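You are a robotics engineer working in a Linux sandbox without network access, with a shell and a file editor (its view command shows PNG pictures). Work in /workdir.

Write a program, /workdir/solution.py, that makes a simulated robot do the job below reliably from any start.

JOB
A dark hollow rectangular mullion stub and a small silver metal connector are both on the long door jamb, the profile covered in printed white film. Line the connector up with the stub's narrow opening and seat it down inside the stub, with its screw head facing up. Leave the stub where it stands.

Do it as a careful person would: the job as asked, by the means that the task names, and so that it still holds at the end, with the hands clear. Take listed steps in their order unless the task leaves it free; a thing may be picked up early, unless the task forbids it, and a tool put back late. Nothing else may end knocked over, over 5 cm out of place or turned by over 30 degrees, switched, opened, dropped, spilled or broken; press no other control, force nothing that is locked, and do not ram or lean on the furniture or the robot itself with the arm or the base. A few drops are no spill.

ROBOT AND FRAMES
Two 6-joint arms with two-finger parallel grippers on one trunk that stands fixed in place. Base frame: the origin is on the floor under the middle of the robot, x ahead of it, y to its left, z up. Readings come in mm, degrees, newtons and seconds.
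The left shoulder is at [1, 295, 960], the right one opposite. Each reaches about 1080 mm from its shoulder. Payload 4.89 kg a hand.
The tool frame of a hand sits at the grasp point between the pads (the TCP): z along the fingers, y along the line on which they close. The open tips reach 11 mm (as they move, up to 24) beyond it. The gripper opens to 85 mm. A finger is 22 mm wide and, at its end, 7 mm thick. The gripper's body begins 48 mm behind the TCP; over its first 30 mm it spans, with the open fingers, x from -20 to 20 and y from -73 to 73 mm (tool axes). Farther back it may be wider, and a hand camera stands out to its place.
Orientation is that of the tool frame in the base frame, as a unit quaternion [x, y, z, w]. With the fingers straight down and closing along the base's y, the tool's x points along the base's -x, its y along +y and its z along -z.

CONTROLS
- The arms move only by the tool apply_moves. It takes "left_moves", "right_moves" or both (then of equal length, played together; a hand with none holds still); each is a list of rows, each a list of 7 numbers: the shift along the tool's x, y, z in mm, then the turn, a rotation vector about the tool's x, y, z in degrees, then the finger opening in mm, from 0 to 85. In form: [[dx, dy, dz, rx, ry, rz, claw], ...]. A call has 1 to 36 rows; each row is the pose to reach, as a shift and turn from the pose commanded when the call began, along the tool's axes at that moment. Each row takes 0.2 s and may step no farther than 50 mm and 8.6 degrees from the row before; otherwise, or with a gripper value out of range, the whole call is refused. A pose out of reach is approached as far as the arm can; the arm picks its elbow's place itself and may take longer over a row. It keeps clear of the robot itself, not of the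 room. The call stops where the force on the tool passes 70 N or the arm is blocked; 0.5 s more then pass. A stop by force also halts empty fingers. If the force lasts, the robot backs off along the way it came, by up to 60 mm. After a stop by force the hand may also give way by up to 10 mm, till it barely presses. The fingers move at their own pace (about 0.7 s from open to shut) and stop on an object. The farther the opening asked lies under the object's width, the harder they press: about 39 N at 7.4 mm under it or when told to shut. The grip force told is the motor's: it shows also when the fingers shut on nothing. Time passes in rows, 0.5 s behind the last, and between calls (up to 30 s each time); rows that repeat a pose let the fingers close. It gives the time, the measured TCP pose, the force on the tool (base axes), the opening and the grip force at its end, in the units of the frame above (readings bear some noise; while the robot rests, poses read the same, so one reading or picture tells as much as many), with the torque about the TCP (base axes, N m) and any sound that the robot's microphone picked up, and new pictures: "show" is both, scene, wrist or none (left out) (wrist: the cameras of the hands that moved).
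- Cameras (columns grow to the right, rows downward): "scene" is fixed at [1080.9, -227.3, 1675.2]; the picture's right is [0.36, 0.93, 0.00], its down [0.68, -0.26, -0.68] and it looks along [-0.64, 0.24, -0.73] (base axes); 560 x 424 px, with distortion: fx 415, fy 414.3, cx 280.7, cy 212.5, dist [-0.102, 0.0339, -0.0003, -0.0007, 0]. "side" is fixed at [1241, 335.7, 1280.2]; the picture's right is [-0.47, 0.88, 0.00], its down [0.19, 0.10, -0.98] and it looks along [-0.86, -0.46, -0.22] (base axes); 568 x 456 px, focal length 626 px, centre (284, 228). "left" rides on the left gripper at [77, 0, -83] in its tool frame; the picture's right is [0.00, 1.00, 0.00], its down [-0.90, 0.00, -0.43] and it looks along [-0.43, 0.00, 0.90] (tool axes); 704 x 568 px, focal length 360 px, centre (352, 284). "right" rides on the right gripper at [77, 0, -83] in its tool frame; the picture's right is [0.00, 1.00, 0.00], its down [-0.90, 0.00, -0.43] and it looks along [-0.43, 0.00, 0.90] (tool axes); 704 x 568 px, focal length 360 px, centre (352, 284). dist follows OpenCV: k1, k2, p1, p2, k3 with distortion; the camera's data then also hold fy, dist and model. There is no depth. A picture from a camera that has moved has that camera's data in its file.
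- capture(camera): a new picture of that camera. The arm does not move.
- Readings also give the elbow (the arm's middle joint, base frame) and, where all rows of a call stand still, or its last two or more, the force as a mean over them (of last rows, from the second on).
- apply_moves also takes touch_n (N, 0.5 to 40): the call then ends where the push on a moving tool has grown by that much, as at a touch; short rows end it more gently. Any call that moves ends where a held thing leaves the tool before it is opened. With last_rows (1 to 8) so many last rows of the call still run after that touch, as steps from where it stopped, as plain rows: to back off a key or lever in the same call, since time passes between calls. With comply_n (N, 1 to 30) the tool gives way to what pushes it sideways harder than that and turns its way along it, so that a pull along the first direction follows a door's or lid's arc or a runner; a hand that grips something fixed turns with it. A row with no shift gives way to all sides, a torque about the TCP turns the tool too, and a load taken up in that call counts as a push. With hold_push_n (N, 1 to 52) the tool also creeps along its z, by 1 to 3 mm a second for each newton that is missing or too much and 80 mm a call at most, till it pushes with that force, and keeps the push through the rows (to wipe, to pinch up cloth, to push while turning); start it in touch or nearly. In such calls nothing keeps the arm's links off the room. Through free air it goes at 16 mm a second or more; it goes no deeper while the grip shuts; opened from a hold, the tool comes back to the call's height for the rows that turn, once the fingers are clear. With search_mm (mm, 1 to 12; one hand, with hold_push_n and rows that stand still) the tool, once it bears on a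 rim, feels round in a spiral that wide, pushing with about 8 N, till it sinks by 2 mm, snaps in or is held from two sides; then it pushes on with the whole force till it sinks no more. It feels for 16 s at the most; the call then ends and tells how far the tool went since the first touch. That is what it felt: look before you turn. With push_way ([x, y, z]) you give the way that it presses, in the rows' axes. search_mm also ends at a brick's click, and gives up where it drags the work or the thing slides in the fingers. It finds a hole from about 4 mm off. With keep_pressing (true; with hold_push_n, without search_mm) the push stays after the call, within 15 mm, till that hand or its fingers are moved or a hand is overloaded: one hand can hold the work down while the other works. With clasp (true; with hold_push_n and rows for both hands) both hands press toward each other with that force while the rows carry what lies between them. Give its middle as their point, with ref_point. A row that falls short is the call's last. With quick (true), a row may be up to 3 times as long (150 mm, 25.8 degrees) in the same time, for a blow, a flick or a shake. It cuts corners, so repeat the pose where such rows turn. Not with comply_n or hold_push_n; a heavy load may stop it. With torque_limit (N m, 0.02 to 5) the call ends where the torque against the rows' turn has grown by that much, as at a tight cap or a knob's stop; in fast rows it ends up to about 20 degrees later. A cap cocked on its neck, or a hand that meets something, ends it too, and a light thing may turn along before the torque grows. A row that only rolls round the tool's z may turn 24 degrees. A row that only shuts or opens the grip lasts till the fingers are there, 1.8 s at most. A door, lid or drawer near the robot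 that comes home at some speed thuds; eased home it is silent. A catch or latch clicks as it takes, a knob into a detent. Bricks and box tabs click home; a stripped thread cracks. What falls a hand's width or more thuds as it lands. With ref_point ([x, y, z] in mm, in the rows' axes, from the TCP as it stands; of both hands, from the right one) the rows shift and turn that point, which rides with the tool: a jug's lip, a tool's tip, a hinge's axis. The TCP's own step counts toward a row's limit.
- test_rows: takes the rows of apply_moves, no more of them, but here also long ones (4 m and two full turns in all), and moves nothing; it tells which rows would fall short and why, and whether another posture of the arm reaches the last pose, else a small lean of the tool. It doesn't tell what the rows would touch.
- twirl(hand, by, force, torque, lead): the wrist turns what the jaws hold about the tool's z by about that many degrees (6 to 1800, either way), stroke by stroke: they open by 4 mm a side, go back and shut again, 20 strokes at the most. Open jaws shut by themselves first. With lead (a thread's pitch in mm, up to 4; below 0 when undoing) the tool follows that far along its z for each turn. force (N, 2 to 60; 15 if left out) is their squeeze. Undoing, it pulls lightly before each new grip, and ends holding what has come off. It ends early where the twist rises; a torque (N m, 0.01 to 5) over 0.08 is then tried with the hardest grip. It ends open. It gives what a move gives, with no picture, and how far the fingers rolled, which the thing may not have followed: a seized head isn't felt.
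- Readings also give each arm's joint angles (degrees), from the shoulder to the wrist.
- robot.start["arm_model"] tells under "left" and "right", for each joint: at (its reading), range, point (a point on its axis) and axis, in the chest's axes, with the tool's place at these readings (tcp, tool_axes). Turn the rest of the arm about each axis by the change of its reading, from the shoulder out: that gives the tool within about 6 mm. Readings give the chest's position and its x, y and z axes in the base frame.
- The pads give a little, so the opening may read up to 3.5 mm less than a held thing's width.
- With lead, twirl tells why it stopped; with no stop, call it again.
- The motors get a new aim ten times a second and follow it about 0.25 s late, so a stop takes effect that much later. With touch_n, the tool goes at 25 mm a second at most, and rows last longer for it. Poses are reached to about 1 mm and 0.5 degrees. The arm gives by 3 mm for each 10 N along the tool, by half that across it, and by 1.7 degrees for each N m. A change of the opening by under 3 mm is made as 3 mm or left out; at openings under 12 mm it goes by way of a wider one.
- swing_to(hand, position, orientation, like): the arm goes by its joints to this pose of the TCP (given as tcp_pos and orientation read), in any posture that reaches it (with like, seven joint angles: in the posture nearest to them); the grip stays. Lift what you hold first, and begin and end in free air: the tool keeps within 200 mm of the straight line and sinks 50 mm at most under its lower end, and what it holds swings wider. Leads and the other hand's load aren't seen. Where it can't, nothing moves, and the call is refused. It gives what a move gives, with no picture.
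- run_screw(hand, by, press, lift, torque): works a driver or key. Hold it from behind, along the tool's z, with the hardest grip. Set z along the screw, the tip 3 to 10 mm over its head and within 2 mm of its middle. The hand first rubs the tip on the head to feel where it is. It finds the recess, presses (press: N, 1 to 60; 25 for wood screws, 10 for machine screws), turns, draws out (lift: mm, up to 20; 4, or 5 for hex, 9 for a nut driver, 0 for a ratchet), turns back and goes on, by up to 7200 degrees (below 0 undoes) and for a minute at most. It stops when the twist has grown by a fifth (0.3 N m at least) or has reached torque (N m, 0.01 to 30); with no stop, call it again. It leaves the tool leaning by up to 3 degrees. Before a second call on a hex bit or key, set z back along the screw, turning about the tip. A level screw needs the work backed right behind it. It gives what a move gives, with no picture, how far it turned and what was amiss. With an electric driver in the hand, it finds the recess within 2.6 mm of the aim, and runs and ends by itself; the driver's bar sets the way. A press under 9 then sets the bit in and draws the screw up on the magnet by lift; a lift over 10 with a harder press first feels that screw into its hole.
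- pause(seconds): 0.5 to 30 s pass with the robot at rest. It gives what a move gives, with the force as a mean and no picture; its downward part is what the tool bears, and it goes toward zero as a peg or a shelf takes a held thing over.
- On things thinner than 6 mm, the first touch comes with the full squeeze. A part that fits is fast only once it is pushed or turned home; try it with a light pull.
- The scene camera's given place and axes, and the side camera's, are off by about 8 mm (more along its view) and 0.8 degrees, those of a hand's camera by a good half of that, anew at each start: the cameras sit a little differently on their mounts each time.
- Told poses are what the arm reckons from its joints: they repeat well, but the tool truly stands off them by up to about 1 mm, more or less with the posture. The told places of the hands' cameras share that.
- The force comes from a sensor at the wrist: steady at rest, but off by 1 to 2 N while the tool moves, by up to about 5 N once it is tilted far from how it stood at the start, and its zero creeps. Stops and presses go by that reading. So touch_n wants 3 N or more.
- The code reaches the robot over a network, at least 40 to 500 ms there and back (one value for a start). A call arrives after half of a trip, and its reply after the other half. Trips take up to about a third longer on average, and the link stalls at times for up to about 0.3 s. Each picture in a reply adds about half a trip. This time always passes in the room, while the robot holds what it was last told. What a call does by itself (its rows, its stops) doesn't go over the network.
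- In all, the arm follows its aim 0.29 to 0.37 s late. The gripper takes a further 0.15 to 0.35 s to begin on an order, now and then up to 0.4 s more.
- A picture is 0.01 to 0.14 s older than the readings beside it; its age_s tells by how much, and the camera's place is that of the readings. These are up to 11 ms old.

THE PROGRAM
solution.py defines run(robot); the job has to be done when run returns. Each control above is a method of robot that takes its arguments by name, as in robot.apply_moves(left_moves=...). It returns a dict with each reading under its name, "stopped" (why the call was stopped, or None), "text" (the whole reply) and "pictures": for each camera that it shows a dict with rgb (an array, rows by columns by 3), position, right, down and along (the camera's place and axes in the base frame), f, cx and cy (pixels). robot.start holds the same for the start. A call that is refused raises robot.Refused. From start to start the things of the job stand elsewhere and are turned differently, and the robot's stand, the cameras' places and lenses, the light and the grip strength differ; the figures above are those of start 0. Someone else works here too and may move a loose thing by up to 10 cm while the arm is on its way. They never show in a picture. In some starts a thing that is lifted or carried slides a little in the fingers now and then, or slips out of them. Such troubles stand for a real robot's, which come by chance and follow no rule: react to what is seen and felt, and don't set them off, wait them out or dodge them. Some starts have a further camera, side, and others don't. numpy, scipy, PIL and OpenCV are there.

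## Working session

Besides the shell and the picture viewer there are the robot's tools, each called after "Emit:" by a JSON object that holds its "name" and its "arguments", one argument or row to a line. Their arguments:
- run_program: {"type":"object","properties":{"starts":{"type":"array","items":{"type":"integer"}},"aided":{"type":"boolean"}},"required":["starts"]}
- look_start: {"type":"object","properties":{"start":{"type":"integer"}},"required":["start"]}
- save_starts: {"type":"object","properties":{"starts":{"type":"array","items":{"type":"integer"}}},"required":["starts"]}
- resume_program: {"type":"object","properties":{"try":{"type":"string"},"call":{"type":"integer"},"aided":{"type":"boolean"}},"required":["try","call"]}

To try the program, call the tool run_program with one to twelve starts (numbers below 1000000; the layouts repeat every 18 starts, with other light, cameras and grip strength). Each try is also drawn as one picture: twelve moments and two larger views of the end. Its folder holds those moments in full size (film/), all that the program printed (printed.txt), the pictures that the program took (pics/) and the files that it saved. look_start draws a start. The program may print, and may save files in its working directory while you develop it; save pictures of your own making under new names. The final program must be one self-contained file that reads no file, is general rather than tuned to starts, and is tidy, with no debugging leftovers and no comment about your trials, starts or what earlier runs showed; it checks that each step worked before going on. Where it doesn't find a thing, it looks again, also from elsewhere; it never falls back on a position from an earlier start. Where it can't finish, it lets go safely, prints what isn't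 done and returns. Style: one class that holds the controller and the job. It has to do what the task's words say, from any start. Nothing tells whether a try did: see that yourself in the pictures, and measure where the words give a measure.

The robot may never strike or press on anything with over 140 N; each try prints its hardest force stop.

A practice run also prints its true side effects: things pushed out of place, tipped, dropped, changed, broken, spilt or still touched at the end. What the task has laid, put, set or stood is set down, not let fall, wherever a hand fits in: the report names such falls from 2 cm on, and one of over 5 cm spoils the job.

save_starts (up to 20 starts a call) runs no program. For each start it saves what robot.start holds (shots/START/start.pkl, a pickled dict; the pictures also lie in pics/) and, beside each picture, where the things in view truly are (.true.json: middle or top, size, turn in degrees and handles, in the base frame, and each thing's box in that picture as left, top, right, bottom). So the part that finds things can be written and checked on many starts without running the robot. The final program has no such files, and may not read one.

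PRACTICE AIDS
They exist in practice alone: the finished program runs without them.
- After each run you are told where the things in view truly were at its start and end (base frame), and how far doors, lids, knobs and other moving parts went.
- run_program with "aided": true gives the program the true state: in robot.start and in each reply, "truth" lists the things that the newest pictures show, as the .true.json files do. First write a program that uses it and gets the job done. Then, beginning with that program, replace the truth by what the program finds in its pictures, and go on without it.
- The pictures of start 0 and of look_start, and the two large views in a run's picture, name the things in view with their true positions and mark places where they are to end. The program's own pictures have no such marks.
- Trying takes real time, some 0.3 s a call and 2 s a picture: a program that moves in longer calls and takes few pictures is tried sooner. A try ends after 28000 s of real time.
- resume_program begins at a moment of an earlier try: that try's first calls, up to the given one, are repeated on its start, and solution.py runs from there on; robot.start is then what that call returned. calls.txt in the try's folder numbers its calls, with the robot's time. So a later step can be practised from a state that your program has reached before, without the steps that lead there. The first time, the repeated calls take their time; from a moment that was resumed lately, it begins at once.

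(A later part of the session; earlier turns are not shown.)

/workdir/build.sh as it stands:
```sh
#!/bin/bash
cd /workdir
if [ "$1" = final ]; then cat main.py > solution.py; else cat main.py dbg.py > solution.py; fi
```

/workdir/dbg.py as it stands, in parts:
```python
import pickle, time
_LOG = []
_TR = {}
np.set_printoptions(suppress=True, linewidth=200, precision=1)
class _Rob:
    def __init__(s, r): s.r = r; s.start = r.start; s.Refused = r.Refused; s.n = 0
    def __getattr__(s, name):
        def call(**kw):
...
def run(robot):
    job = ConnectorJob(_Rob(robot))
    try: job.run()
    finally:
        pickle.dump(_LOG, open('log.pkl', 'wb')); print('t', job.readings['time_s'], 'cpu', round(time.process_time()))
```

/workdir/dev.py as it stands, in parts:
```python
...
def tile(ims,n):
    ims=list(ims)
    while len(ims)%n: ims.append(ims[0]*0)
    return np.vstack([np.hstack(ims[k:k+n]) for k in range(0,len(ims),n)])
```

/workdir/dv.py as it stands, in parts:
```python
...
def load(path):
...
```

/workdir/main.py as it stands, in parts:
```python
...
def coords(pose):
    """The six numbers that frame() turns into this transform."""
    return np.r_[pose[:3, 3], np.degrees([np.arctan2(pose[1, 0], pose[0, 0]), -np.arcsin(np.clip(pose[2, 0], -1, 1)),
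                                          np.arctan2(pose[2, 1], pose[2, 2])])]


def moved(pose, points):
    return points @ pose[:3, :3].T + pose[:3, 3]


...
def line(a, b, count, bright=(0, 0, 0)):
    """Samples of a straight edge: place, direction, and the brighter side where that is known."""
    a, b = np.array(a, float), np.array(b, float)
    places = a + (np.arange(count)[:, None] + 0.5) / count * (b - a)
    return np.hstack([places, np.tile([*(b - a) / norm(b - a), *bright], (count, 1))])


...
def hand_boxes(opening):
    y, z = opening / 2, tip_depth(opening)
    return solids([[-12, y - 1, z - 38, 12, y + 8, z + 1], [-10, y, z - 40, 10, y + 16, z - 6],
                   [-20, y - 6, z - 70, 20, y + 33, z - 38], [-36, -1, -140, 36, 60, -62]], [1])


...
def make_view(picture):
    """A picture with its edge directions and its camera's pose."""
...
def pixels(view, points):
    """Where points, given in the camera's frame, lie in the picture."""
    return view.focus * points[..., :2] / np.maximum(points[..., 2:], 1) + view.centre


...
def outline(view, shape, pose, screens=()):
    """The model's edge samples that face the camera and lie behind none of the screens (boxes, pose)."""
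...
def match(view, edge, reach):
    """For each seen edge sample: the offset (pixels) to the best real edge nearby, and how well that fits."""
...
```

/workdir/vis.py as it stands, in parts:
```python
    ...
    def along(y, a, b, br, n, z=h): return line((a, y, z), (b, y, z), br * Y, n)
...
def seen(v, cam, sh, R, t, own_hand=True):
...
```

```bash
cd /workdir; cat > lg.py <<'E'
import pickle,glob,time,sys
from main import *
from dev import tile
np.set_printoptions(suppress=True,linewidth=200,precision=2)
def logs(run): return pickle.load(open(f'runs/{run}/log.pkl','rb'))
def rgb(e): return cv2.imdecode(e['pic']['rgb'],1)
def vw(e):
    p=dict(e['pic']); p['rgb']=rgb(e); v=make_view(p); v.rgb=p['rgb']; v.camera=e['camera']; v.tool=e['tool']; v.screens=[(hand_boxes(e['width']),v.tool)]; v.e=e
    return v
def draw(v,shape,pose,screens=(),im=None,k=2):
    if im is None: im=cv2.resize(v.rgb[:,:,::-1].copy(),None,fx=k,fy=k,interpolation=cv2.INTER_CUBIC)
    e=outline(v,shape,pose,screens)
    if e.seen.any():
        off,sc=match(v,e,1.)
        for a,b,s in zip(e.at[e.seen],e.along[e.seen],sc):
            p0,p1=((a+.5-b*1.5)*k-.5)*16,((a+.5+b*1.5)*k-.5)*16
            cv2.line(im,tuple(map(int,p0)),tuple(map(int,p1)),(0,int(255*s),int(255*(1-s))),1,cv2.LINE_AA,4)
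    return im
def crop(v,im,pose,h,k=2):
    c=(pixels(v,moved(inv(v.camera)@pose,np.array([0,0,18.])))*k).astype(int)
    im=cv2.copyMakeBorder(im,2*h,2*h,2*h,2*h,0)
    return im[c[1]+2*h-int(h*.8):c[1]+2*h+int(h*.8),c[0]+h:c[0]+3*h]
E
cat > t8.py <<'E'
from lg import *
ims=[]
for r,k in (('009_start1',4),('009_start1',8),('009_start1',9),('009_start1',10),('009_start14',4),('009_start0',4)):
    e=logs(r)[k]; v=vw(e)
    im=cv2.resize(v.rgb[:,:,::-1].copy(),None,fx=2.5,fy=2.5,interpolation=cv2.INTER_CUBIC)
    im=(255*(im/255.)**0.6).astype(np.uint8)
    ims.append(crop(v,im,e['truth']['conn'],330,2.5))
cv2.imwrite('v/a.png',tile(ims,3))
E
python t8.py
```

```text
(no output)
```

View /workdir/v/a.png

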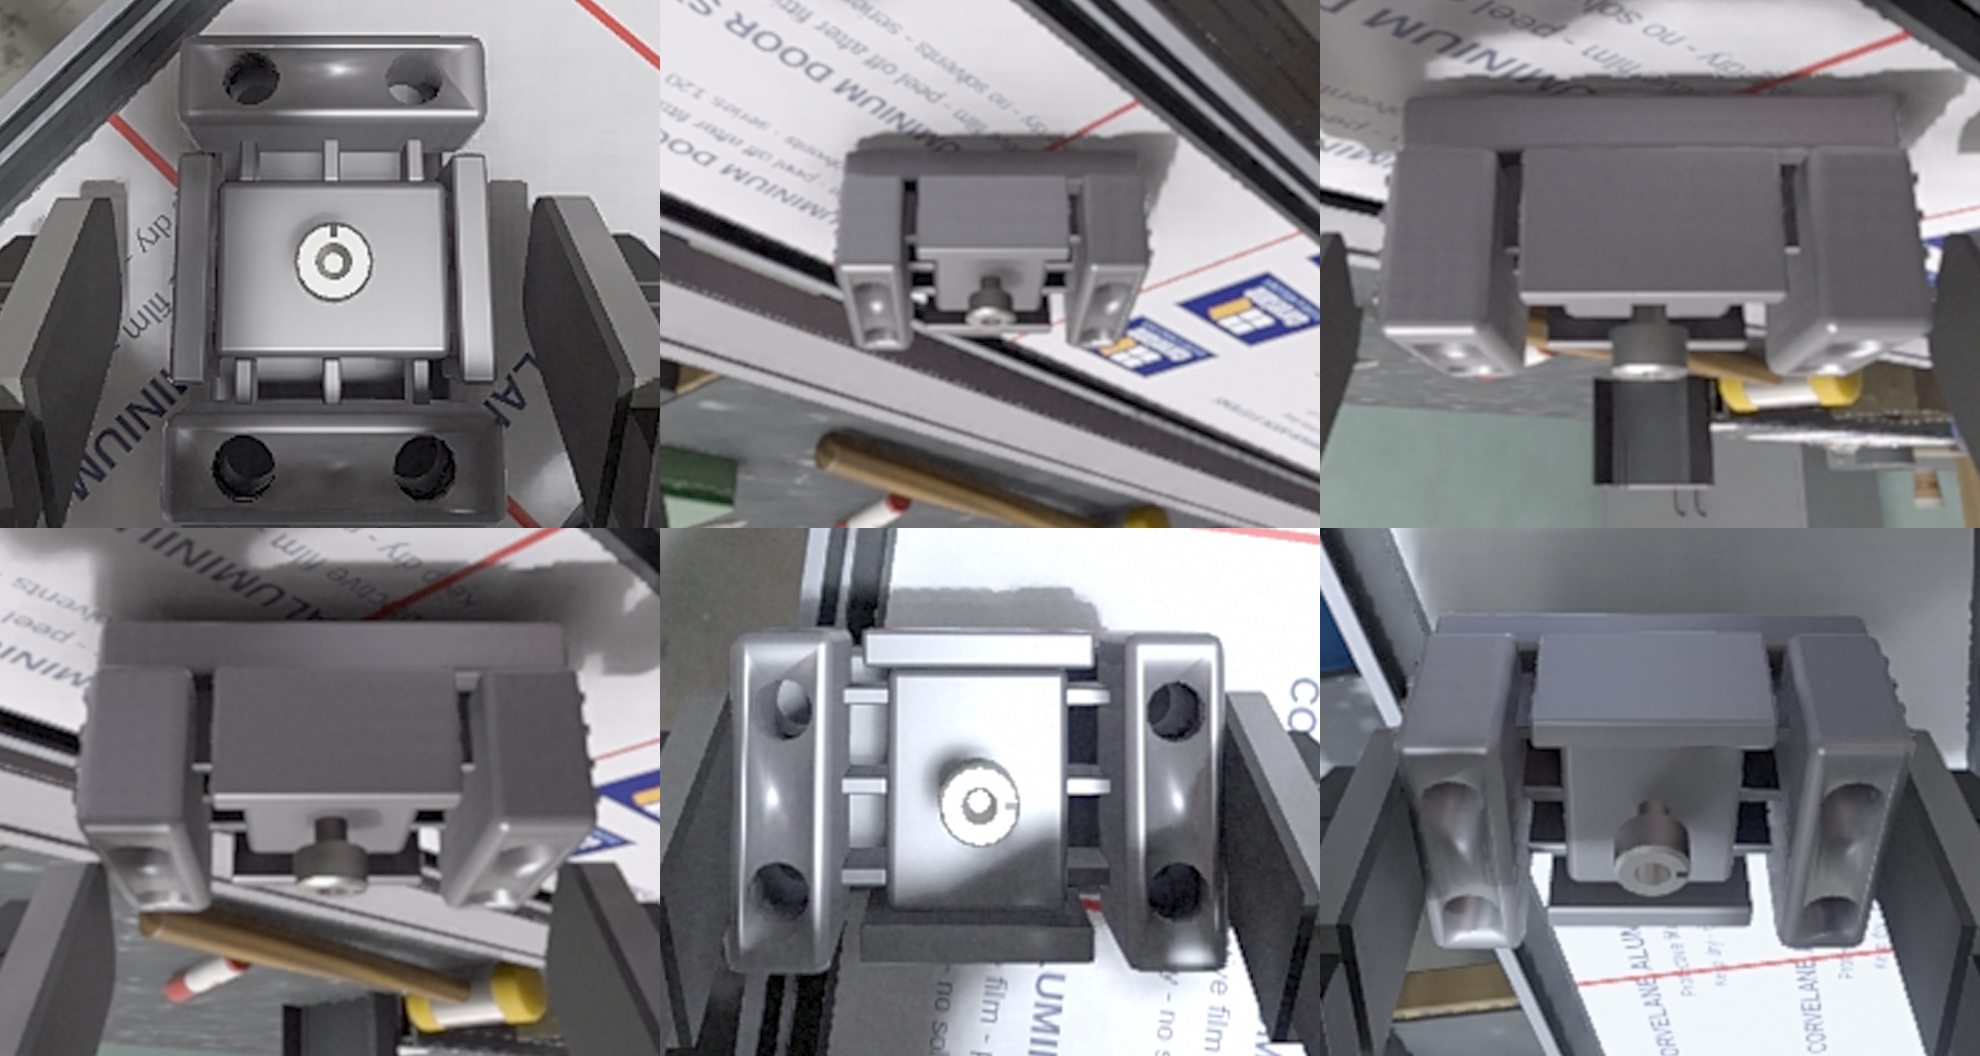

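```bash
cd /workdir; python - <<'E'
s=open('dbg.py').read()
s=s.replace("print('t', job.readings['time_s'], 'cpu', round(time.process_time()))","print('t', job.readings['time_s'], 'cpu', round(time.process_time())); open('dbg.txt','w').write(_OUT.getvalue())")
s=s.replace("_LOG = []","""_LOG = []
import io, builtins
_OUT = io.StringIO()
def print(*a):
    builtins.print(*a, file=_OUT)
    if str(a[0]).startswith(('Set', 'Not', 'The')): builtins.print(*a)""")
open('dbg.py','w').write(s)
E
./build.sh; python -c "import solution"
```

```text
(no output)
```

Emit:
{"name": "run_program", "arguments": {
  "starts": [20,21,23,24,25,26,27,28,29,30,31,33],
  "aided": true
}}

```text
start 20: the program ran to its end; ended at 116 s after 76 calls; force stops 0; side effects: connector tipped; connector cheek1 is still touched; connector cheek2 is still touched; picture: runs/010_start20/film.png
truly, at the start (base frame, mm): mullion connector middle [902.0, -10.0, 990.0], turned 172.0 degrees; short mullion stub bore top [582.0, -29.0, 975.0], turned 133.0 degrees; short mullion stub middle [579.0, -26.0, 997.0], turned 133.0 degrees; jamb end channel middle [524.0, -2.0, 959.0], slid to 7.0 (shut 0.0, open 20.0); driver bit middle [533.0, -377.0, 810.0], turned 4.0 degrees; driver bit middle [533.0, -388.0, 810.0], turned 4.0 degrees; short black offcut middle [584.0, -372.0, 812.0], turned 16.0 degrees; small bit box middle [533.0, -383.0, 807.0], turned -86.0 degrees; tall white offcut middle [561.0, -419.0, 815.0], turned -71.0 degrees; teal tapping block middle [616.0, -389.0, 813.0], turned -70.0 degrees; long grey offcut middle [425.0, -401.0, 805.0], turned -80.0 degrees
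truly, at the end (base frame, mm): mullion connector middle [869.0, -6.0, 1009.0], turned 172.0 degrees; short mullion stub bore top [580.0, -36.0, 975.0], turned 141.0 degrees; first connector screw middle [860.0, -4.0, 1019.0], turned to 1800.0 degrees (shut 0.0, open 1800.0); first connector screw shank middle [869.0, -6.0, 1009.0], slid to 4.0 (shut 0.0, open 4.0); first connector near cheek middle [870.0, 13.0, 1010.0], slid to 3.2 (shut 0.0, open 3.0); first connector far cheek middle [865.0, -24.0, 1010.0], slid to 3.2 (shut 0.0, open 3.0); white wedge middle [890.0, -250.0, 935.0], turned -90.0 degrees; short mullion stub middle [576.0, -33.0, 997.0], turned 141.0 degrees; jamb end channel middle [524.0, -3.0, 959.0], slid to 7.0 (shut 0.0, open 20.0); front jamb screw middle [1200.0, 0.0, 964.0], turned -90.0 degrees
truly, parts that move: jamb end channel slides from 0 (shut) to 20 (open) mm: 7 at the start, 7 to 7 on the way, 7 at the end; first connector screw turns from 0 (shut) to 1800 (open) degrees: 1800 at the start, 1800 to 1800 on the way, 1800 at the end; first connector far cheek slides from 0 (shut) to 3 (open) mm: 3.2 at the start, 3.2 to 3.2 on the way, 3.2 at the end; first connector near cheek slides from 0 (shut) to 3 (open) mm: 3.2 at the start, 3.2 to 3.2 on the way, 3.2 at the end; first connector screw shank slides from 0 (shut) to 4 (open) mm: 4 at the start, 4 to 4 on the way, 4 at the end
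Setback: the connector did not come to stand on the jamb.
Setback: the connector did not come to stand on the jamb.
Setback: the connector did not come to stand on the jamb.
Setback: the connector did not come to stand on the jamb.
Setback: the connector did not come to stand on the jamb.
Setback: the connector did not come to stand on the jamb.
Setback: the connector did not come to stand on the jamb.
Setback: the connector did not come to stand on the jamb.
Setback: the connector did not come to stand on the jamb.
Setback: the left arm did not get there (stopped in row 5 (left hand): the arm was blocked (forearm on something outside); the commanded pose is now the measured one).
Not done: the connector is not seated in the stub (the left arm did not get there (stopped in row 5 (left hand): the arm was blocked (forearm on something outside); the commanded pose is now the measured one)).

start 21: the program ran to its end; ended at 237 s after 108 calls; force stops 0; side effects: none; picture: runs/010_start21/film.png
truly, at the start (base frame, mm): mullion connector middle [882.0, 16.0, 990.0], turned 139.0 degrees; short mullion stub bore top [613.0, 8.0, 975.0], turned -102.0 degrees; short mullion stub middle [612.0, 4.0, 997.0], turned -102.0 degrees; jamb end channel middle [574.0, -2.0, 959.0], slid to 7.0 (shut 0.0, open 20.0)
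truly, at the end (base frame, mm): mullion connector middle [612.0, 8.0, 990.0], turned 78.0 degrees; short mullion stub bore top [613.0, 8.0, 975.0], turned -102.0 degrees
truly, parts that move: jamb end channel slides from 0 (shut) to 20 (open) mm: 7 at the start, 7 to 7 on the way, 7 at the end; first connector far cheek slides from 0 (shut) to 3 (open) mm: 3.2 at the start, 3.2 to 3.2 on the way, 3.2 at the end; first connector screw turns from 0 (shut) to 1800 (open) degrees: 1800 at the start, 1800 to 1800 on the way, 1800 at the end; first connector near cheek slides from 0 (shut) to 3 (open) mm: 3.2 at the start, 3.2 to 3.2 on the way, 3.2 at the end; first connector screw shank slides from 0 (shut) to 4 (open) mm: 4 at the start, 4 to 4 on the way, 4 at the end
Setback: the connector is not where it was.
Setback: the connector is not where it was.
Setback: the connector is not where it was.
Setback: the connector is not where it was.
Setback: the connector is not where it was.
The connector is seated in the stub, screw head up.

start 23: the program ran to its end; ended at 96 s after 52 calls; force stops 0; side effects: none; picture: runs/010_start23/film.png
truly, at the start (base frame, mm): mullion connector middle [953.0, -59.0, 990.0], turned 81.0 degrees; short mullion stub bore top [600.0, -36.0, 975.0], turned -106.0 degrees; jamb end channel middle [524.0, -52.0, 959.0], slid to 7.0 (shut 0.0, open 20.0); short mullion stub middle [599.0, -40.0, 997.0], turned -106.0 degrees
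truly, at the end (base frame, mm): mullion connector middle [589.0, -34.0, 990.0], turned 83.0 degrees; short mullion stub bore top [588.0, -34.0, 975.0], turned -97.0 degrees
truly, parts that move: jamb end channel slides from 0 (shut) to 20 (open) mm: 7 at the start, 7 to 7 on the way, 7 at the end; first connector far cheek slides from 0 (shut) to 3 (open) mm: 3.2 at the start, 3.2 to 3.2 on the way, 3.2 at the end; first connector screw turns from 0 (shut) to 1800 (open) degrees: 1800 at the start, 1800 to 1800 on the way, 1800 at the end; first connector near cheek slides from 0 (shut) to 3 (open) mm: 3.2 at the start, 3.2 to 3.2 on the way, 3.2 at the end; first connector screw shank slides from 0 (shut) to 4 (open) mm: 4 at the start, 4 to 4 on the way, 4 at the end
The connector is seated in the stub, screw head up.

start 24: the program ran to its end; ended at 103 s after 63 calls; force stops 0; side effects: none; picture: runs/010_start24/film.png
truly, at the start (base frame, mm): mullion connector middle [905.0, 41.0, 990.0], turned -116.0 degrees; short mullion stub bore top [698.0, 61.0, 975.0], turned -73.0 degrees; jamb end channel middle [524.0, 48.0, 959.0], slid to 7.0 (shut 0.0, open 20.0); short mullion stub middle [699.0, 57.0, 997.0], turned -73.0 degrees; driver bit middle [533.0, -327.0, 810.0], turned 4.0 degrees; driver bit middle [534.0, -337.0, 810.0], turned 4.0 degrees; short black offcut middle [584.0, -322.0, 812.0], turned 16.0 degrees
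truly, at the end (base frame, mm): mullion connector middle [698.0, 61.0, 990.0], turned -73.0 degrees; short mullion stub bore top [698.0, 61.0, 975.0], turned -73.0 degrees
truly, parts that move: jamb end channel slides from 0 (shut) to 20 (open) mm: 7 at the start, 7 to 7 on the way, 7 at the end; first connector near cheek slides from 0 (shut) to 3 (open) mm: 3.2 at the start, 3.2 to 3.2 on the way, 3.2 at the end; first connector screw turns from 0 (shut) to 1800 (open) degrees: 1800 at the start, 1800 to 1800 on the way, 1800 at the end; first connector far cheek slides from 0 (shut) to 3 (open) mm: 3.2 at the start, 3.2 to 3.2 on the way, 3.2 at the end; first connector screw shank slides from 0 (shut) to 4 (open) mm: 4 at the start, 4 to 4 on the way, 4 at the end
Setback: the connector slipped out of the fingers.
Setback: the left arm did not get there (stopped in row 1 (left hand): the held thing left the tool; the commanded pose is now the measured one).
The connector is seated in the stub, screw head up.

start 25: the program ran to its end; ended at 97 s after 51 calls; force stops 0; side effects: none; picture: runs/010_start25/film.png
truly, at the start (base frame, mm): mullion connector middle [902.0, -39.0, 990.0], turned -157.0 degrees; short mullion stub bore top [747.0, -52.0, 975.0], turned 84.0 degrees; jamb end channel middle [524.0, -52.0, 959.0], slid to 7.0 (shut 0.0, open 20.0); short mullion stub middle [747.0, -48.0, 997.0], turned 84.0 degrees
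truly, at the end (base frame, mm): mullion connector middle [748.0, -52.0, 990.0], turned -95.0 degrees; short mullion stub bore top [747.0, -52.0, 975.0], turned 84.0 degrees
truly, parts that move: jamb end channel slides from 0 (shut) to 20 (open) mm: 7 at the start, 7 to 7 on the way, 7 at the end; first connector near cheek slides from 0 (shut) to 3 (open) mm: 3.2 at the start, 3.2 to 3.2 on the way, 3.2 at the end; first connector screw turns from 0 (shut) to 1800 (open) degrees: 1800 at the start, 1800 to 1800 on the way, 1800 at the end; first connector far cheek slides from 0 (shut) to 3 (open) mm: 3.2 at the start, 3.2 to 3.2 on the way, 3.2 at the end; first connector screw shank slides from 0 (shut) to 4 (open) mm: 4 at the start, 4 to 4 on the way, 4 at the end
The connector is seated in the stub, screw head up.

start 26: the program ran to its end; ended at 99 s after 48 calls; force stops 0; side effects: none; picture: runs/010_start26/film.png
truly, at the start (base frame, mm): mullion connector middle [900.0, -27.0, 990.0], turned 166.0 degrees; short mullion stub bore top [631.0, -5.0, 975.0], turned -21.0 degrees; jamb end channel middle [524.0, -2.0, 959.0], slid to 7.0 (shut 0.0, open 20.0); short mullion stub middle [635.0, -6.0, 997.0], turned -21.0 degrees
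truly, at the end (base frame, mm): mullion connector middle [632.0, -4.0, 990.0], turned 160.0 degrees; short mullion stub bore top [631.0, -5.0, 975.0], turned -21.0 degrees
truly, parts that move: jamb end channel slides from 0 (shut) to 20 (open) mm: 7 at the start, 7 to 7 on the way, 7 at the end; first connector far cheek slides from 0 (shut) to 3 (open) mm: 3.2 at the start, 3.2 to 3.2 on the way, 3.2 at the end; first connector screw turns from 0 (shut) to 1800 (open) degrees: 1800 at the start, 1800 to 1800 on the way, 1800 at the end; first connector near cheek slides from 0 (shut) to 3 (open) mm: 3.2 at the start, 3.2 to 3.2 on the way, 3.2 at the end; first connector screw shank slides from 0 (shut) to 4 (open) mm: 4 at the start, 4 to 4 on the way, 4 at the end
The connector is seated in the stub, screw head up.

start 27: the program ran to its end; ended at 64 s after 33 calls; force stops 0; side effects: none; picture: runs/010_start27/film.png
truly, at the start (base frame, mm): mullion connector middle [878.0, -36.0, 990.0], turned -27.0 degrees; short mullion stub bore top [737.0, -34.0, 975.0], turned -75.0 degrees; jamb end channel middle [524.0, -52.0, 959.0], slid to 7.0 (shut 0.0, open 20.0)
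truly, at the end (base frame, mm): mullion connector middle [736.0, -35.0, 990.0], turned -74.0 degrees; short mullion stub bore top [737.0, -34.0, 975.0], turned -75.0 degrees
truly, parts that move: jamb end channel slides from 0 (shut) to 20 (open) mm: 7 at the start, 7 to 7 on the way, 7 at the end; first connector near cheek slides from 0 (shut) to 3 (open) mm: 3.2 at the start, 3.2 to 3.2 on the way, 3.2 at the end; first connector screw turns from 0 (shut) to 1800 (open) degrees: 1800 at the start, 1800 to 1800 on the way, 1800 at the end; first connector far cheek slides from 0 (shut) to 3 (open) mm: 3.2 at the start, 3.2 to 3.2 on the way, 3.2 at the end; first connector screw shank slides from 0 (shut) to 4 (open) mm: 4 at the start, 4 to 4 on the way, 4 at the end
The connector is seated in the stub, screw head up.

start 28: the program ran to its end; ended at 608 s after 338 calls; force stops 0; side effects: none; picture: runs/010_start28/film.png
truly, at the start (base frame, mm): mullion connector middle [751.0, -49.0, 990.0], turned -20.0 degrees; short mullion stub bore top [633.0, -32.0, 975.0], turned -146.0 degrees; jamb end channel middle [524.0, -52.0, 959.0], slid to 7.0 (shut 0.0, open 20.0); short mullion stub middle [630.0, -34.0, 997.0], turned -146.0 degrees; first connector screw middle [751.0, -49.0, 1004.0], turned to 1800.0 degrees (shut 0.0, open 1800.0); first connector far cheek middle [758.0, -32.0, 992.0], slid to 3.2 (shut 0.0, open 3.0); first connector near cheek middle [744.0, -66.0, 992.0], slid to 3.2 (shut 0.0, open 3.0)
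truly, at the end (base frame, mm): mullion connector middle [751.0, -49.0, 990.0], turned -20.0 degrees; short mullion stub bore top [633.0, -32.0, 975.0], turned -146.0 degrees; first connector far cheek middle [758.0, -32.0, 992.0], slid to 3.2 (shut 0.0, open 3.0); first connector screw middle [751.0, -49.0, 1004.0], turned to 1800.0 degrees (shut 0.0, open 1800.0); first connector near cheek middle [744.0, -66.0, 992.0], slid to 3.2 (shut 0.0, open 3.0); short mullion stub middle [630.0, -34.0, 997.0], turned -146.0 degrees; front jamb screw middle [1200.0, -50.0, 964.0], turned -90.0 degrees; white wedge middle [890.0, -300.0, 935.0], turned -90.0 degrees; black head profile middle [1145.0, 428.0, 952.0], turned -90.0 degrees; jamb end channel middle [524.0, -52.0, 959.0], slid to 7.0 (shut 0.0, open 20.0); door jamb profile middle [1316.0, -50.0, 952.0], turned -90.0 degrees
truly, parts that move: jamb end channel slides from 0 (shut) to 20 (open) mm: 7 at the start, 7 to 7 on the way, 7 at the end; first connector screw turns from 0 (shut) to 1800 (open) degrees: 1800 at the start, 1800 to 1800 on the way, 1800 at the end; first connector far cheek slides from 0 (shut) to 3 (open) mm: 3.2 at the start, 3.2 to 3.2 on the way, 3.2 at the end; first connector near cheek slides from 0 (shut) to 3 (open) mm: 3.2 at the start, 3.2 to 3.2 on the way, 3.2 at the end; first connector screw shank slides from 0 (shut) to 4 (open) mm: 4 at the start, 4 to 4 on the way, 4 at the end
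Setback: the stub was not found.
Setback: the stub was not found.
Setback: the stub was not found.
Setback: the stub was not found.
Setback: the stub was not found.
Setback: the stub was not found.
Setback: the stub was not found.
Setback: the stub was not found.
Setback: the stub was not found.
Setback: the stub was not found.
Not done: the connector is not seated in the stub (the stub was not found).

start 29: the program ran to its end; ended at 93 s after 49 calls; force stops 0; side effects: none; picture: runs/010_start29/film.png
truly, at the start (base frame, mm): mullion connector middle [975.0, 47.0, 990.0], turned -146.0 degrees; short mullion stub bore top [588.0, 38.0, 975.0], turned 47.0 degrees; short mullion stub middle [591.0, 41.0, 997.0], turned 47.0 degrees; jamb end channel middle [524.0, 48.0, 959.0], slid to 7.0 (shut 0.0, open 20.0)
truly, at the end (base frame, mm): mullion connector middle [587.0, 38.0, 990.0], turned -133.0 degrees; short mullion stub bore top [588.0, 37.0, 975.0], turned 47.0 degrees
truly, parts that move: jamb end channel slides from 0 (shut) to 20 (open) mm: 7 at the start, 7 to 7 on the way, 7 at the end; first connector near cheek slides from 0 (shut) to 3 (open) mm: 3.2 at the start, 3.2 to 3.2 on the way, 3.2 at the end; first connector screw turns from 0 (shut) to 1800 (open) degrees: 1800 at the start, 1800 to 1800 on the way, 1800 at the end; first connector far cheek slides from 0 (shut) to 3 (open) mm: 3.2 at the start, 3.2 to 3.2 on the way, 3.2 at the end; first connector screw shank slides from 0 (shut) to 4 (open) mm: 4 at the start, 4 to 4 on the way, 4 at the end
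The connector is seated in the stub, screw head up.

start 30: the program ran to its end; ended at 55 s after 30 calls; force stops 0; side effects: none; picture: runs/010_start30/film.png
truly, at the start (base frame, mm): mullion connector middle [759.0, -12.0, 990.0], turned -84.0 degrees; short mullion stub bore top [544.0, 23.0, 975.0], turned -91.0 degrees; short mullion stub middle [544.0, 19.0, 997.0], turned -91.0 degrees; jamb end channel middle [524.0, -2.0, 959.0], slid to 7.0 (shut 0.0, open 20.0)
truly, at the end (base frame, mm): mullion connector middle [542.0, 23.0, 990.0], turned -91.0 degrees; short mullion stub bore top [544.0, 23.0, 975.0], turned -91.0 degrees
truly, parts that move: jamb end channel slides from 0 (shut) to 20 (open) mm: 7 at the start, 7 to 7 on the way, 7 at the end; first connector near cheek slides from 0 (shut) to 3 (open) mm: 3.2 at the start, 3.2 to 3.2 on the way, 3.2 at the end; first connector screw turns from 0 (shut) to 1800 (open) degrees: 1800 at the start, 1800 to 1800 on the way, 1800 at the end; first connector far cheek slides from 0 (shut) to 3 (open) mm: 3.2 at the start, 3.2 to 3.2 on the way, 3.2 at the end
The connector is seated in the stub, screw head up.

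start 31: the program ran to its end; ended at 138 s after 62 calls; force stops 0; side effects: none; picture: runs/010_start31/film.png
truly, at the start (base frame, mm): mullion connector middle [940.0, 3.0, 990.0], turned -85.0 degrees; short mullion stub bore top [703.0, 18.0, 975.0], turned 1.0 degrees; jamb end channel middle [574.0, -2.0, 959.0], slid to 7.0 (shut 0.0, open 20.0); short mullion stub middle [707.0, 18.0, 997.0], turned 1.0 degrees
truly, at the end (base frame, mm): mullion connector middle [703.0, 19.0, 990.0], turned 1.0 degrees; short mullion stub bore top [703.0, 18.0, 975.0], turned 1.0 degrees
truly, parts that move: jamb end channel slides from 0 (shut) to 20 (open) mm: 7 at the start, 7 to 7 on the way, 7 at the end; first connector near cheek slides from 0 (shut) to 3 (open) mm: 3.2 at the start, 3.2 to 3.2 on the way, 3.2 at the end; first connector screw turns from 0 (shut) to 1800 (open) degrees: 1800 at the start, 1800 to 1800 on the way, 1800 at the end; first connector far cheek slides from 0 (shut) to 3 (open) mm: 3.2 at the start, 3.2 to 3.2 on the way, 3.2 at the end; first connector screw shank slides from 0 (shut) to 4 (open) mm: 4 at the start, 4 to 4 on the way, 4 at the end
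Setback: the connector is not where it was.
The connector is seated in the stub, screw head up.

start 33: the program ran to its end; ended at 256 s after 120 calls; force stops 0; side effects: none; picture: runs/010_start33/film.png
truly, at the start (base frame, mm): mullion connector middle [946.0, 69.0, 990.0], turned 122.0 degrees; short mullion stub bore top [651.0, 57.0, 975.0], turned -148.0 degrees; jamb end channel middle [574.0, 48.0, 959.0], slid to 7.0 (shut 0.0, open 20.0); short mullion stub middle [648.0, 55.0, 997.0], turned -148.0 degrees
truly, at the end (base frame, mm): mullion connector middle [946.0, 69.0, 990.0], turned 122.0 degrees; short mullion stub bore top [651.0, 57.0, 975.0], turned -148.0 degrees; first connector screw middle [946.0, 69.0, 1004.0], turned to 1800.0 degrees (shut 0.0, open 1800.0); first connector far cheek middle [930.0, 59.0, 992.0], slid to 3.2 (shut 0.0, open 3.0); first connector screw shank middle [946.0, 69.0, 991.0], slid to 4.0 (shut 0.0, open 4.0); first connector near cheek middle [962.0, 79.0, 992.0], slid to 3.2 (shut 0.0, open 3.0); short mullion stub middle [648.0, 55.0, 997.0], turned -148.0 degrees; white wedge middle [940.0, -200.0, 935.0], turned -90.0 degrees; jamb end channel middle [574.0, 48.0, 959.0], slid to 7.0 (shut 0.0, open 20.0)
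truly, parts that move: jamb end channel slides from 0 (shut) to 20 (open) mm: 7 at the start, 7 to 7 on the way, 7 at the end; first connector far cheek slides from 0 (shut) to 3 (open) mm: 3.2 at the start, 3.2 to 3.2 on the way, 3.2 at the end; first connector screw turns from 0 (shut) to 1800 (open) degrees: 1800 at the start, 1800 to 1800 on the way, 1800 at the end; first connector near cheek slides from 0 (shut) to 3 (open) mm: 3.2 at the start, 3.2 to 3.2 on the way, 3.2 at the end; first connector screw shank slides from 0 (shut) to 4 (open) mm: 4 at the start, 4 to 4 on the way, 4 at the end
Setback: the connector is not where it was.
Setback: the connector is not where it was.
Setback: the connector is not where it was.
Setback: the connector is not where it was.
Setback: the connector is not where it was.
Setback: the connector is not where it was.
Setback: the connector is not where it was.
Setback: the connector is not where it was.
Setback: the connector is not where it was.
Setback: the connector is not where it was.
Not done: the connector is not seated in the stub (the connector is not where it was).
```

```bash
cd /workdir; for s in 20 23 24; do echo == $s; head -42 runs/010_start$s/dbg.txt | sed "s/('err', array(\(.*\)))/e\1/" | cut -c1-170; done; for s in 28 33 21; do echo == $s; head -12 runs/010_start$s/dbg.txt | sed "s/('err', array(\(.*\)))/e\1/"| cut -c1-170; done
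```

```text
== 20
   0 look_from search stub 0.84 1.00 [582.7 -29.3 976.6 132.6] e[-0.7, -0.3,  1.6, -0.4]
   0 look_from search conn None  
   1 look_from search conn 0.75 0.98 [900.6  -9.9 978.6 171.8] e[ 1.4,  0.1,  3.6, -0.2]
seated False [-202.4 -247.1    2.    39.2] stub [582.7 -29.3 976.6 132.6] jamb [527.    0.2 975.2   0. ]
   2 pick track stub None  
   2 pick track conn 0.67 0.99 [900.9 -10.4 976.1 171.8] e[ 1. ,  0.6,  1.1, -0.2]
picked left 42 fetch [180. -20.] [767.    0.2 976.6 171.8] t 36.9 w 42.0
   4 carry held [  2.8  -0.2  26.6   0.3  37.9 179.9] e[ -1. ,   0.5,   7.5,  -0.3, -17.8,   0.1]
   [call 23 stopped: stopped in row 4 (left hand): the force on the tool changed by as much as was asked; the c]
lowered False [-0.3 -0.  15.3  0.3 -0.1 -0.2] [-2.3, 1.9, 0.0] t 44.2
Setback: the connector did not come to stand on the jamb.
   5 carry held [   3.2    0.4   38.4    0.6   57.8 -179.8] e[-10. ,   0. ,  -1.4,  -0.6, -19.9,  -0.1]
   [call 29 stopped: stopped in row 4 (left hand): the force on the tool changed by as much as was asked; the c]
lowered False [-0.1 -0.4 17.8 -0.1  0.3  0. ] [-3.5, 1.8, -0.9] t 52.9
Setback: the connector did not come to stand on the jamb.
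   6 carry held [  -6.4    2.    40.1    0.5   45.7 -179.8] e[-20.9,  -0.9,  10.1,  -1.2,  12.5,   0.1]
   [call 35 stopped: stopped in row 4 (left hand): the force on the tool changed by as much as was asked; the c]
lowered False [ 0.8 -0.1 16.4  0.1 -0.2  0.1] [-3.0, 1.8, -0.2] t 61.0
Setback: the connector did not come to stand on the jamb.
   7 carry held [  -6.4    2.1   40.3    0.4   45.9 -179.6] e[-19.7,  -1.7,   6. ,  -1.1,  -0.3,   0.3]
   [call 41 stopped: stopped in row 4 (left hand): the force on the tool changed by as much as was asked; the c]
lowered False [-0.1  0.1 16.7  0.1  0.2  0. ] [-3.1, 2.0, 0.3] t 68.9
Setback: the connector did not come to stand on the jamb.
   8 carry held [  -6.3    2.3   40.3    0.3   45.8 -179.6] e[-19.7,  -2.4,   6. ,  -0.1,   0.3,   0.1]
   [call 47 stopped: stopped in row 4 (left hand): the force on the tool changed by as much as was asked; the c]
lowered False [ 0.  -0.2 16.6 -0.3  0.1  0. ] [-2.8, 1.4, -0.2] t 76.8
Setback: the connector did not come to stand on the jamb.
   9 carry held [  -6.4    2.3   40.3    0.1   45.8 -179.7] e[-19.5,  -2.1,   5.4,  -0.4,   0.1,  -0. ]
   [call 53 stopped: stopped in row 4 (left hand): the force on the tool changed by as much as was asked; the c]
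lowered False [ 0.3 -0.8 16.7  0.3 -0.1  0. ] [-3.4, 1.2, -0.2] t 84.7
Setback: the connector did not come to stand on the jamb.
   10 carry held [  -6.4    2.6   40.3    0.2   45.8 -179.6] e[-19.5,  -2.5,   5.3,   0. ,   0. ,   0. ]
   [call 59 stopped: stopped in row 4 (left hand): the force on the tool changed by as much as was asked; the c]
lowered False [-0.  -0.1 16.5 -0.2 -0.1  0. ] [-2.4, 1.9, -0.7] t 92.5
Setback: the connector did not come to stand on the jamb.
   11 carry held [  -6.4    2.7   40.3    0.2   45.9 -179.6] e[-20.3,  -2.2,   5.7,  -0.5,   0. ,   0. ]
   [call 65 stopped: stopped in row 4 (left hand): the force on the tool changed by as much as was asked; the c]
lowered False [ 0.7  0.3 16.7  0.3 -0.1  0.1] [-3.0, 1.5, -0.4] t 100.5
Setback: the connector did not come to stand on the jamb.
   12 carry held [  -6.4    2.7   40.3    0.1   45.9 -179.7] e[-20.5,  -2.7,   5.8,   0.1,  -0. ,   0. ]
   [call 71 stopped: stopped in row 4 (left hand): the force on the tool changed by as much as was asked; the c]
lowered False [-0.4 -0.5 16.8 -0.2  0.4 -0.2] [-2.8, 2.0, -0.3] t 108.5
== 23
   0 look_from search stub 0.78 1.00 [ 599.6  -34.1  976.1 -106.2] e[-1.7, -0.9,  1.1, -0.2]
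   0 look_from search conn None  
   1 look_from search conn 0.69 0.96 [950.5 -57.6 977.   80.6] e[ 1. ,  2.7,  2. , -0.4]
seated False [-76.9 343.5   0.8   6.8] stub [ 599.6  -34.1  976.1 -106.2] jamb [552.  -49.3 974.6   0.2]
   2 pick track stub None  
   2 pick track conn 0.58 0.99 [950.4 -58.6 975.7  81.6] e[-0. ,  2.6,  0.7,  0.6]
picked right 62 fetch [-90. -30.] [792.  -48.7 976.1  80.6] t 30.6 w 62.0
   4 carry held [  19.1    0.4   33.3   90.    -0.1 -130.1] e[ 1.2,  6.2, -6.9, -0.4,  0.1, 19.8]
   [call 22 stopped: stopped in row 17 (right hand): the force on the tool changed by as much as was asked; the]
lowered True [ 0.4 -0.5 -3.3  0.  -0.1  0.1] [1.6, 3.5, 2.4] t 41.0
seated False [-41.7 189.2  -3.3   6.8] stub [ 599.6  -34.1  976.1 -106.2] jamb [552.  -49.3 974.6   0.2]
   5 pick track stub None  
   5 pick track conn 0.67 1.01 [795.3 -49.5 976.1  80.1] e[-0.4, -0.4,  1.1,  0.1]
picked right 62 final [90. -0.] [599.2 -35.6 976.1  73.8] t 63.9 w 62.0
   7 carry held [  -1.8   -0.2   34.1  -89.9    0.3 -179.8] e[ 0.5,  1.1, -0.4,  0.2, -0.1,  0.1]
   8 line_up held [ -1.8  -0.1  34.  -89.7   0.1 179.9] e[ 0.2,  0.9, -0.2, -0.5, -0. , -0.4]
   8 line_up track stub 0.78 0.54 [588.3 -32.8 975.9 -97. ] e[-1.2,  0.2,  0.9, -0. ]
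   9 line_up held [  -2.    -0.2   33.9  -89.6    0.2 -179.4] e[-0.4,  1.1, -0.4, -0. , -0.2,  1. ]
   9 line_up track stub 0.84 0.63 [588.4 -33.  975.4 -97. ] e[-1. ,  0.2,  0.4,  0. ]
   [call 44 stopped: stopped in row 17 (right hand): the force on the tool changed by as much as was asked; the]
lowered True [ 0.6 -0.8 -0.1 -0.2 -0.   0.2] [-0.1, 0.2, 0.4] t 78.7
   10 check track stub 0.83 0.99 [588.6 -32.8 975.6 -97. ] e[-1.3,  0.4,  0.6,  0. ]
   10 check track conn 0.67 0.80 [588.7 -34.3 975.5  83.2] e[-0.3,  0.3,  0.5,  0.2]
seated True [-0.1  0.3 -0.1  0.2] stub [588.6 -32.8 975.6 -97. ] jamb [552.  -49.3 974.6   0.2]
The connector is seated in the stub, screw head up.
t 95.7 cpu 5
== 24
   0 look_from search stub 0.81 1.00 [696.3  61.4 975.  -72.5] e[-0.9, -1.5, -0. ,  0.5]
   0 look_from search conn None  
   1 look_from search conn 0.64 1.00 [902.7  40.  977.3  64.5] e[ 1.9, -1.7,  2.3,  0.5]
seated False [ 81.  190.4   2.4 -43. ] stub [696.3  61.4 975.  -72.5] jamb [529.4  49.  975.9   0.1]
   2 pick track stub None  
   2 pick track conn 0.58 1.00 [903.2  42.5 976.4  64.7] e[-0.5, -2.3,  1.4,  0.7]
picked left 62 final [-90. -15.] [696.8  60.  975.  107.5] t 35.7 w 61.9
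Setback: the connector slipped out of the fingers.
   [call 21 stopped: stopped in row 1 (left hand): the held thing left the tool; the commanded pose is now the ]
Setback: the left arm did not get there (stopped in row 1 (left hand): the held thing left the tool; the commanded pose is now the measured one).
   4 look_from search stub 0.79 0.66 [696.4  61.4 974.9 -72.5] e[-0.8, -1.4, -0.1,  0.5]
   4 look_from search conn None  
   5 look_from search stub 0.79 0.79 [697.   60.7 976.2 -72.4] e[-0. , -1. ,  1.2,  0.6]
   5 look_from search conn 0.64 0.92 [900.6  42.5 976.6  61.4] e[ 1.6, -1.9,  1.6,  0.4]
seated False [ 77.4 188.5   0.4 -46.2] stub [697.   60.7 976.2 -72.4] jamb [529.4  49.  975.9   0.1]
   6 pick track stub None  
   6 pick track conn 0.58 1.00 [901.5  44.4 975.9  61.5] e[-0.5, -2. ,  0.9,  0.5]
picked left 62 final [-90. -15.] [697.5  59.3 976.2 107.6] t 70.3 w 61.9
   8 carry held [   5.1    0.1   32.3   90.     0.2 -164.7] e[-0.8, -1.4,  0.4,  0.5,  0.1,  0.3]
   9 line_up held [   7.2   -0.4   40.6   89.7    0.2 -164. ] e[ 0.4,  0.1, -0.2,  0.9,  0.2,  0.9]
   9 line_up track stub 0.73 0.75 [696.9  62.  974.8 -72.5] e[-1.2, -0.8, -0.2,  0.5]
   10 line_up held [   5.6   -0.1   41.4   90.2    0.1 -165.6] e[-0.4,  1.1, -1. ,  0.4, -0.2, -1.3]
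   10 line_up track stub 0.73 0.78 [697.   62.  974.6 -72.5] e[-1.2, -0.7, -0.4,  0.5]
   11 line_up held [   6.6   -0.2   41.    90.     0.1 -164.1] e[ 0. ,  0.5, -0.9,  0.5,  0.1,  1.3]
   11 line_up track stub 0.71 0.74 [696.9  62.1 974.8 -72.5] e[-1.4, -0.7, -0.2,  0.5]
   12 line_up held [   7.1   -0.3   40.5   89.9    0.1 -163.8] e[ 0. , -0.1,  0.1,  0.7, -0.1,  0.3]
   12 line_up track stub 0.72 0.75 [697.1  61.9 974.8 -72.5] e[-1.1, -0.7, -0.2,  0.5]
   13 line_up held [   7.5   -0.5   40.4   89.7   -0.  -163.8] e[ 0.2,  0. , -0.3,  0.4,  0.2, -0.1]
   13 line_up track stub 0.72 0.78 [697.   62.  974.8 -72.5] e[-1.2, -0.6, -0.2,  0.5]
   [call 57 stopped: stopped in row 15 (left hand): the force on the tool changed by as much as was asked; the ]
lowered True [-0.3 -0.8  0.5 -0.2  0.1 -0.3] [-0.2, 0.3, 2.5] t 90.8
   14 check track stub 0.69 1.00 [696.1  62.1 974.8 -72.5] e[-1.6, -1.5, -0.2,  0.5]
   14 check track conn 0.53 0.71 [696.9  60.4 976.2 107.1] e[ 0.3, -1.2,  1.2,  0.1]
seated True [ 0.3  0.3  1.4 -0.5] stub [696.1  62.1 974.8 -72.5] jamb [529.4  49.  975.9   0.1]
The connector is seated in the stub, screw head up.
t 102.6 cpu 10
== 28
   2 look_from search stub None  
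   2 look_from search conn None  
   3 look_from search stub None  
   3 look_from search conn 0.60 0.63 [749.7 -49.6 977.8 160.7] e[-1. , -1. ,  2.8,  0.7]
   4 look_from search stub None  
   4 look_from search conn 0.84 1.00 [751.8 -48.8 974.3 159.4] e[ 0.7,  0.5, -0.7, -0.6]
   5 look_from search stub None  
   6 look_from search stub None  
   7 look_from search stub None  
   8 look_from search stub None  
Setback: the stub was not found.
   9 look_from search stub None  
== 33
   0 look_from search stub 0.83 1.00 [ 651.8   58.5  976.5 -148.2] e[-1.5, -0.8,  1.5, -0.2]
   0 look_from search conn None  
   1 look_from search conn 0.64 1.00 [942.7  68.7 979.3 122.4] e[1.5, 3. , 4.3, 0.4]
seated False [-254.   144.6    2.8  -89.4] stub [ 651.8   58.5  976.5 -148.2] jamb [578.7  50.9 976.3   0. ]
   2 pick track stub None  
   2 pick track conn None  
   2 pick search conn None  
Setback: the connector is not where it was.
   3 look_from search stub 0.79 1.00 [ 651.6   58.2  976.1 -148.2] e[-1.2, -0.7,  1.1, -0.2]
   3 look_from search conn None  
   4 look_from search conn 0.62 1.00 [942.6  68.4 979.4 122.5] e[1.3, 3.2, 4.4, 0.5]
seated False [-254.1  144.7    3.3  -89.3] stub [ 651.6   58.2  976.1 -148.2] jamb [578.7  50.9 976.3   0. ]
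== 21
   0 look_from search stub None  
   0 look_from search conn None  
   1 look_from search stub 0.92 1.00 [ 613.4    9.3  977.3 -102. ] e[-1.3,  0.1,  2.3,  0. ]
   1 look_from search conn 0.73 1.00 [879.6  15.6 978.4 139.7] e[1.5, 1.8, 3.4, 0.7]
seated False [-63.  259.2   1.2  61.7] stub [ 613.4    9.3  977.3 -102. ] jamb [663.3   0.2 975.   -0. ]
   2 pick track stub None  
   2 pick track conn None  
   2 pick search conn None  
Setback: the connector is not where it was.
   3 look_from search stub None  
   3 look_from search conn None  
   4 look_from search stub 0.91 1.00 [ 613.3    9.2  977.2 -102. ] e[-1.2,  0. ,  2.2,  0. ]
```

View /workdir/runs/010_start20/film.png

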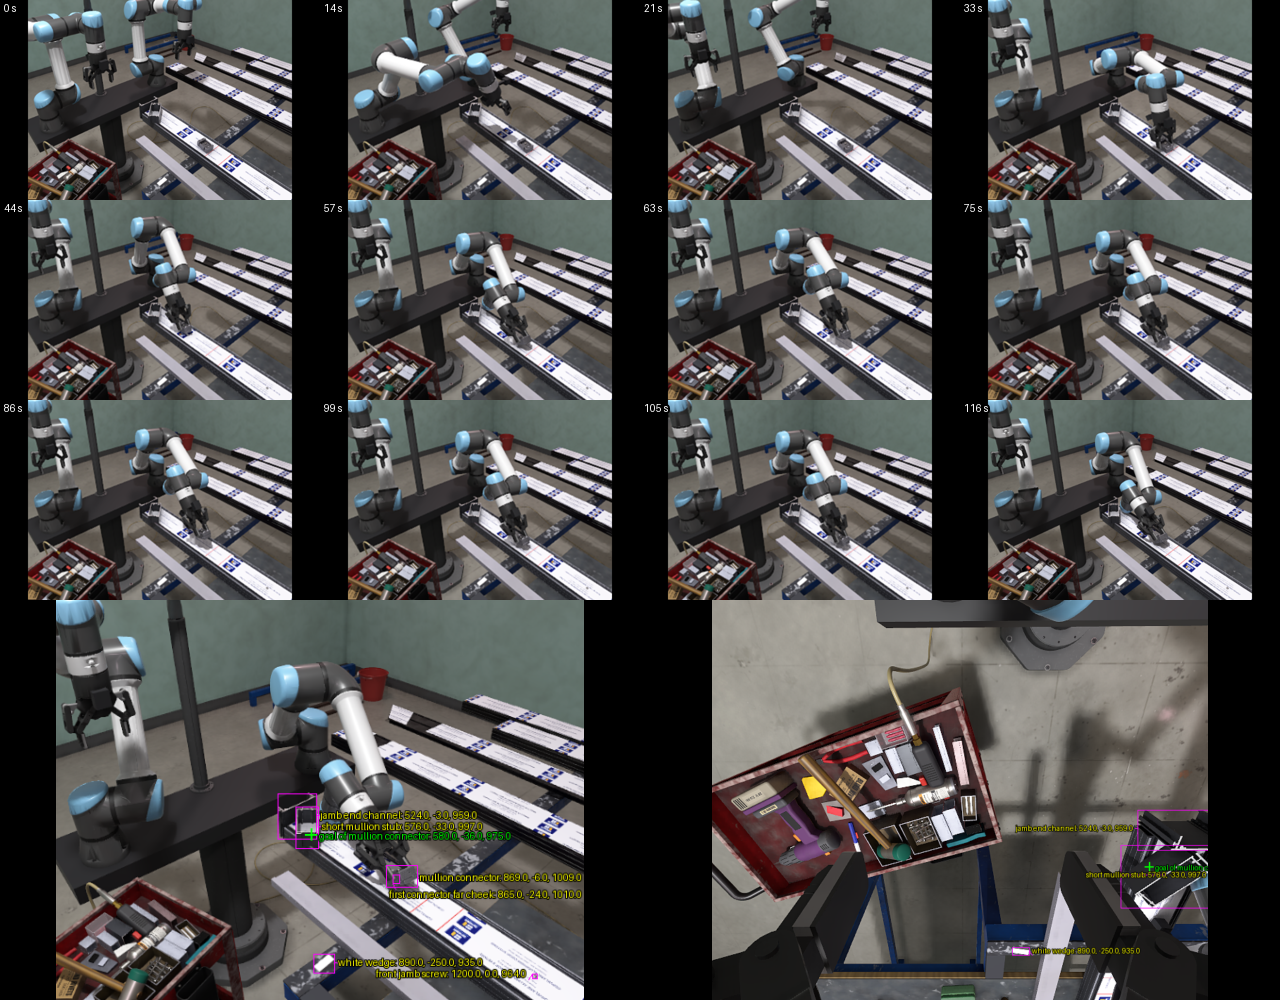

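```bash
cd /workdir; cat > t8.py <<'E'
from lg import *
ims=[]
for r,k in (('010_start28',0),('010_start28',1),('010_start28',3),('010_start21',0),('010_start21',2),('010_start33',2)):
    e=logs(r)[k]; ims.append(rgb(e)[:,:,::-1]); print(e['jamb'] if e['jamb'] is None else coords(e['jamb']))
print(coords(logs('010_start28')[3]['jamb']))
cv2.imwrite('v/a.png',cv2.resize(tile(ims,3),None,fx=.9,fy=.9,interpolation=cv2.INTER_AREA))
E
python t8.py
```

```text
None
None
[730.6  -50.01 974.43   0.01  -0.     0.  ]
None
[663.32   0.18 974.98  -0.04   0.     0.  ]
[578.71  50.93 976.26   0.04   0.     0.  ]
[730.6  -50.01 974.43   0.01  -0.     0.  ]
```

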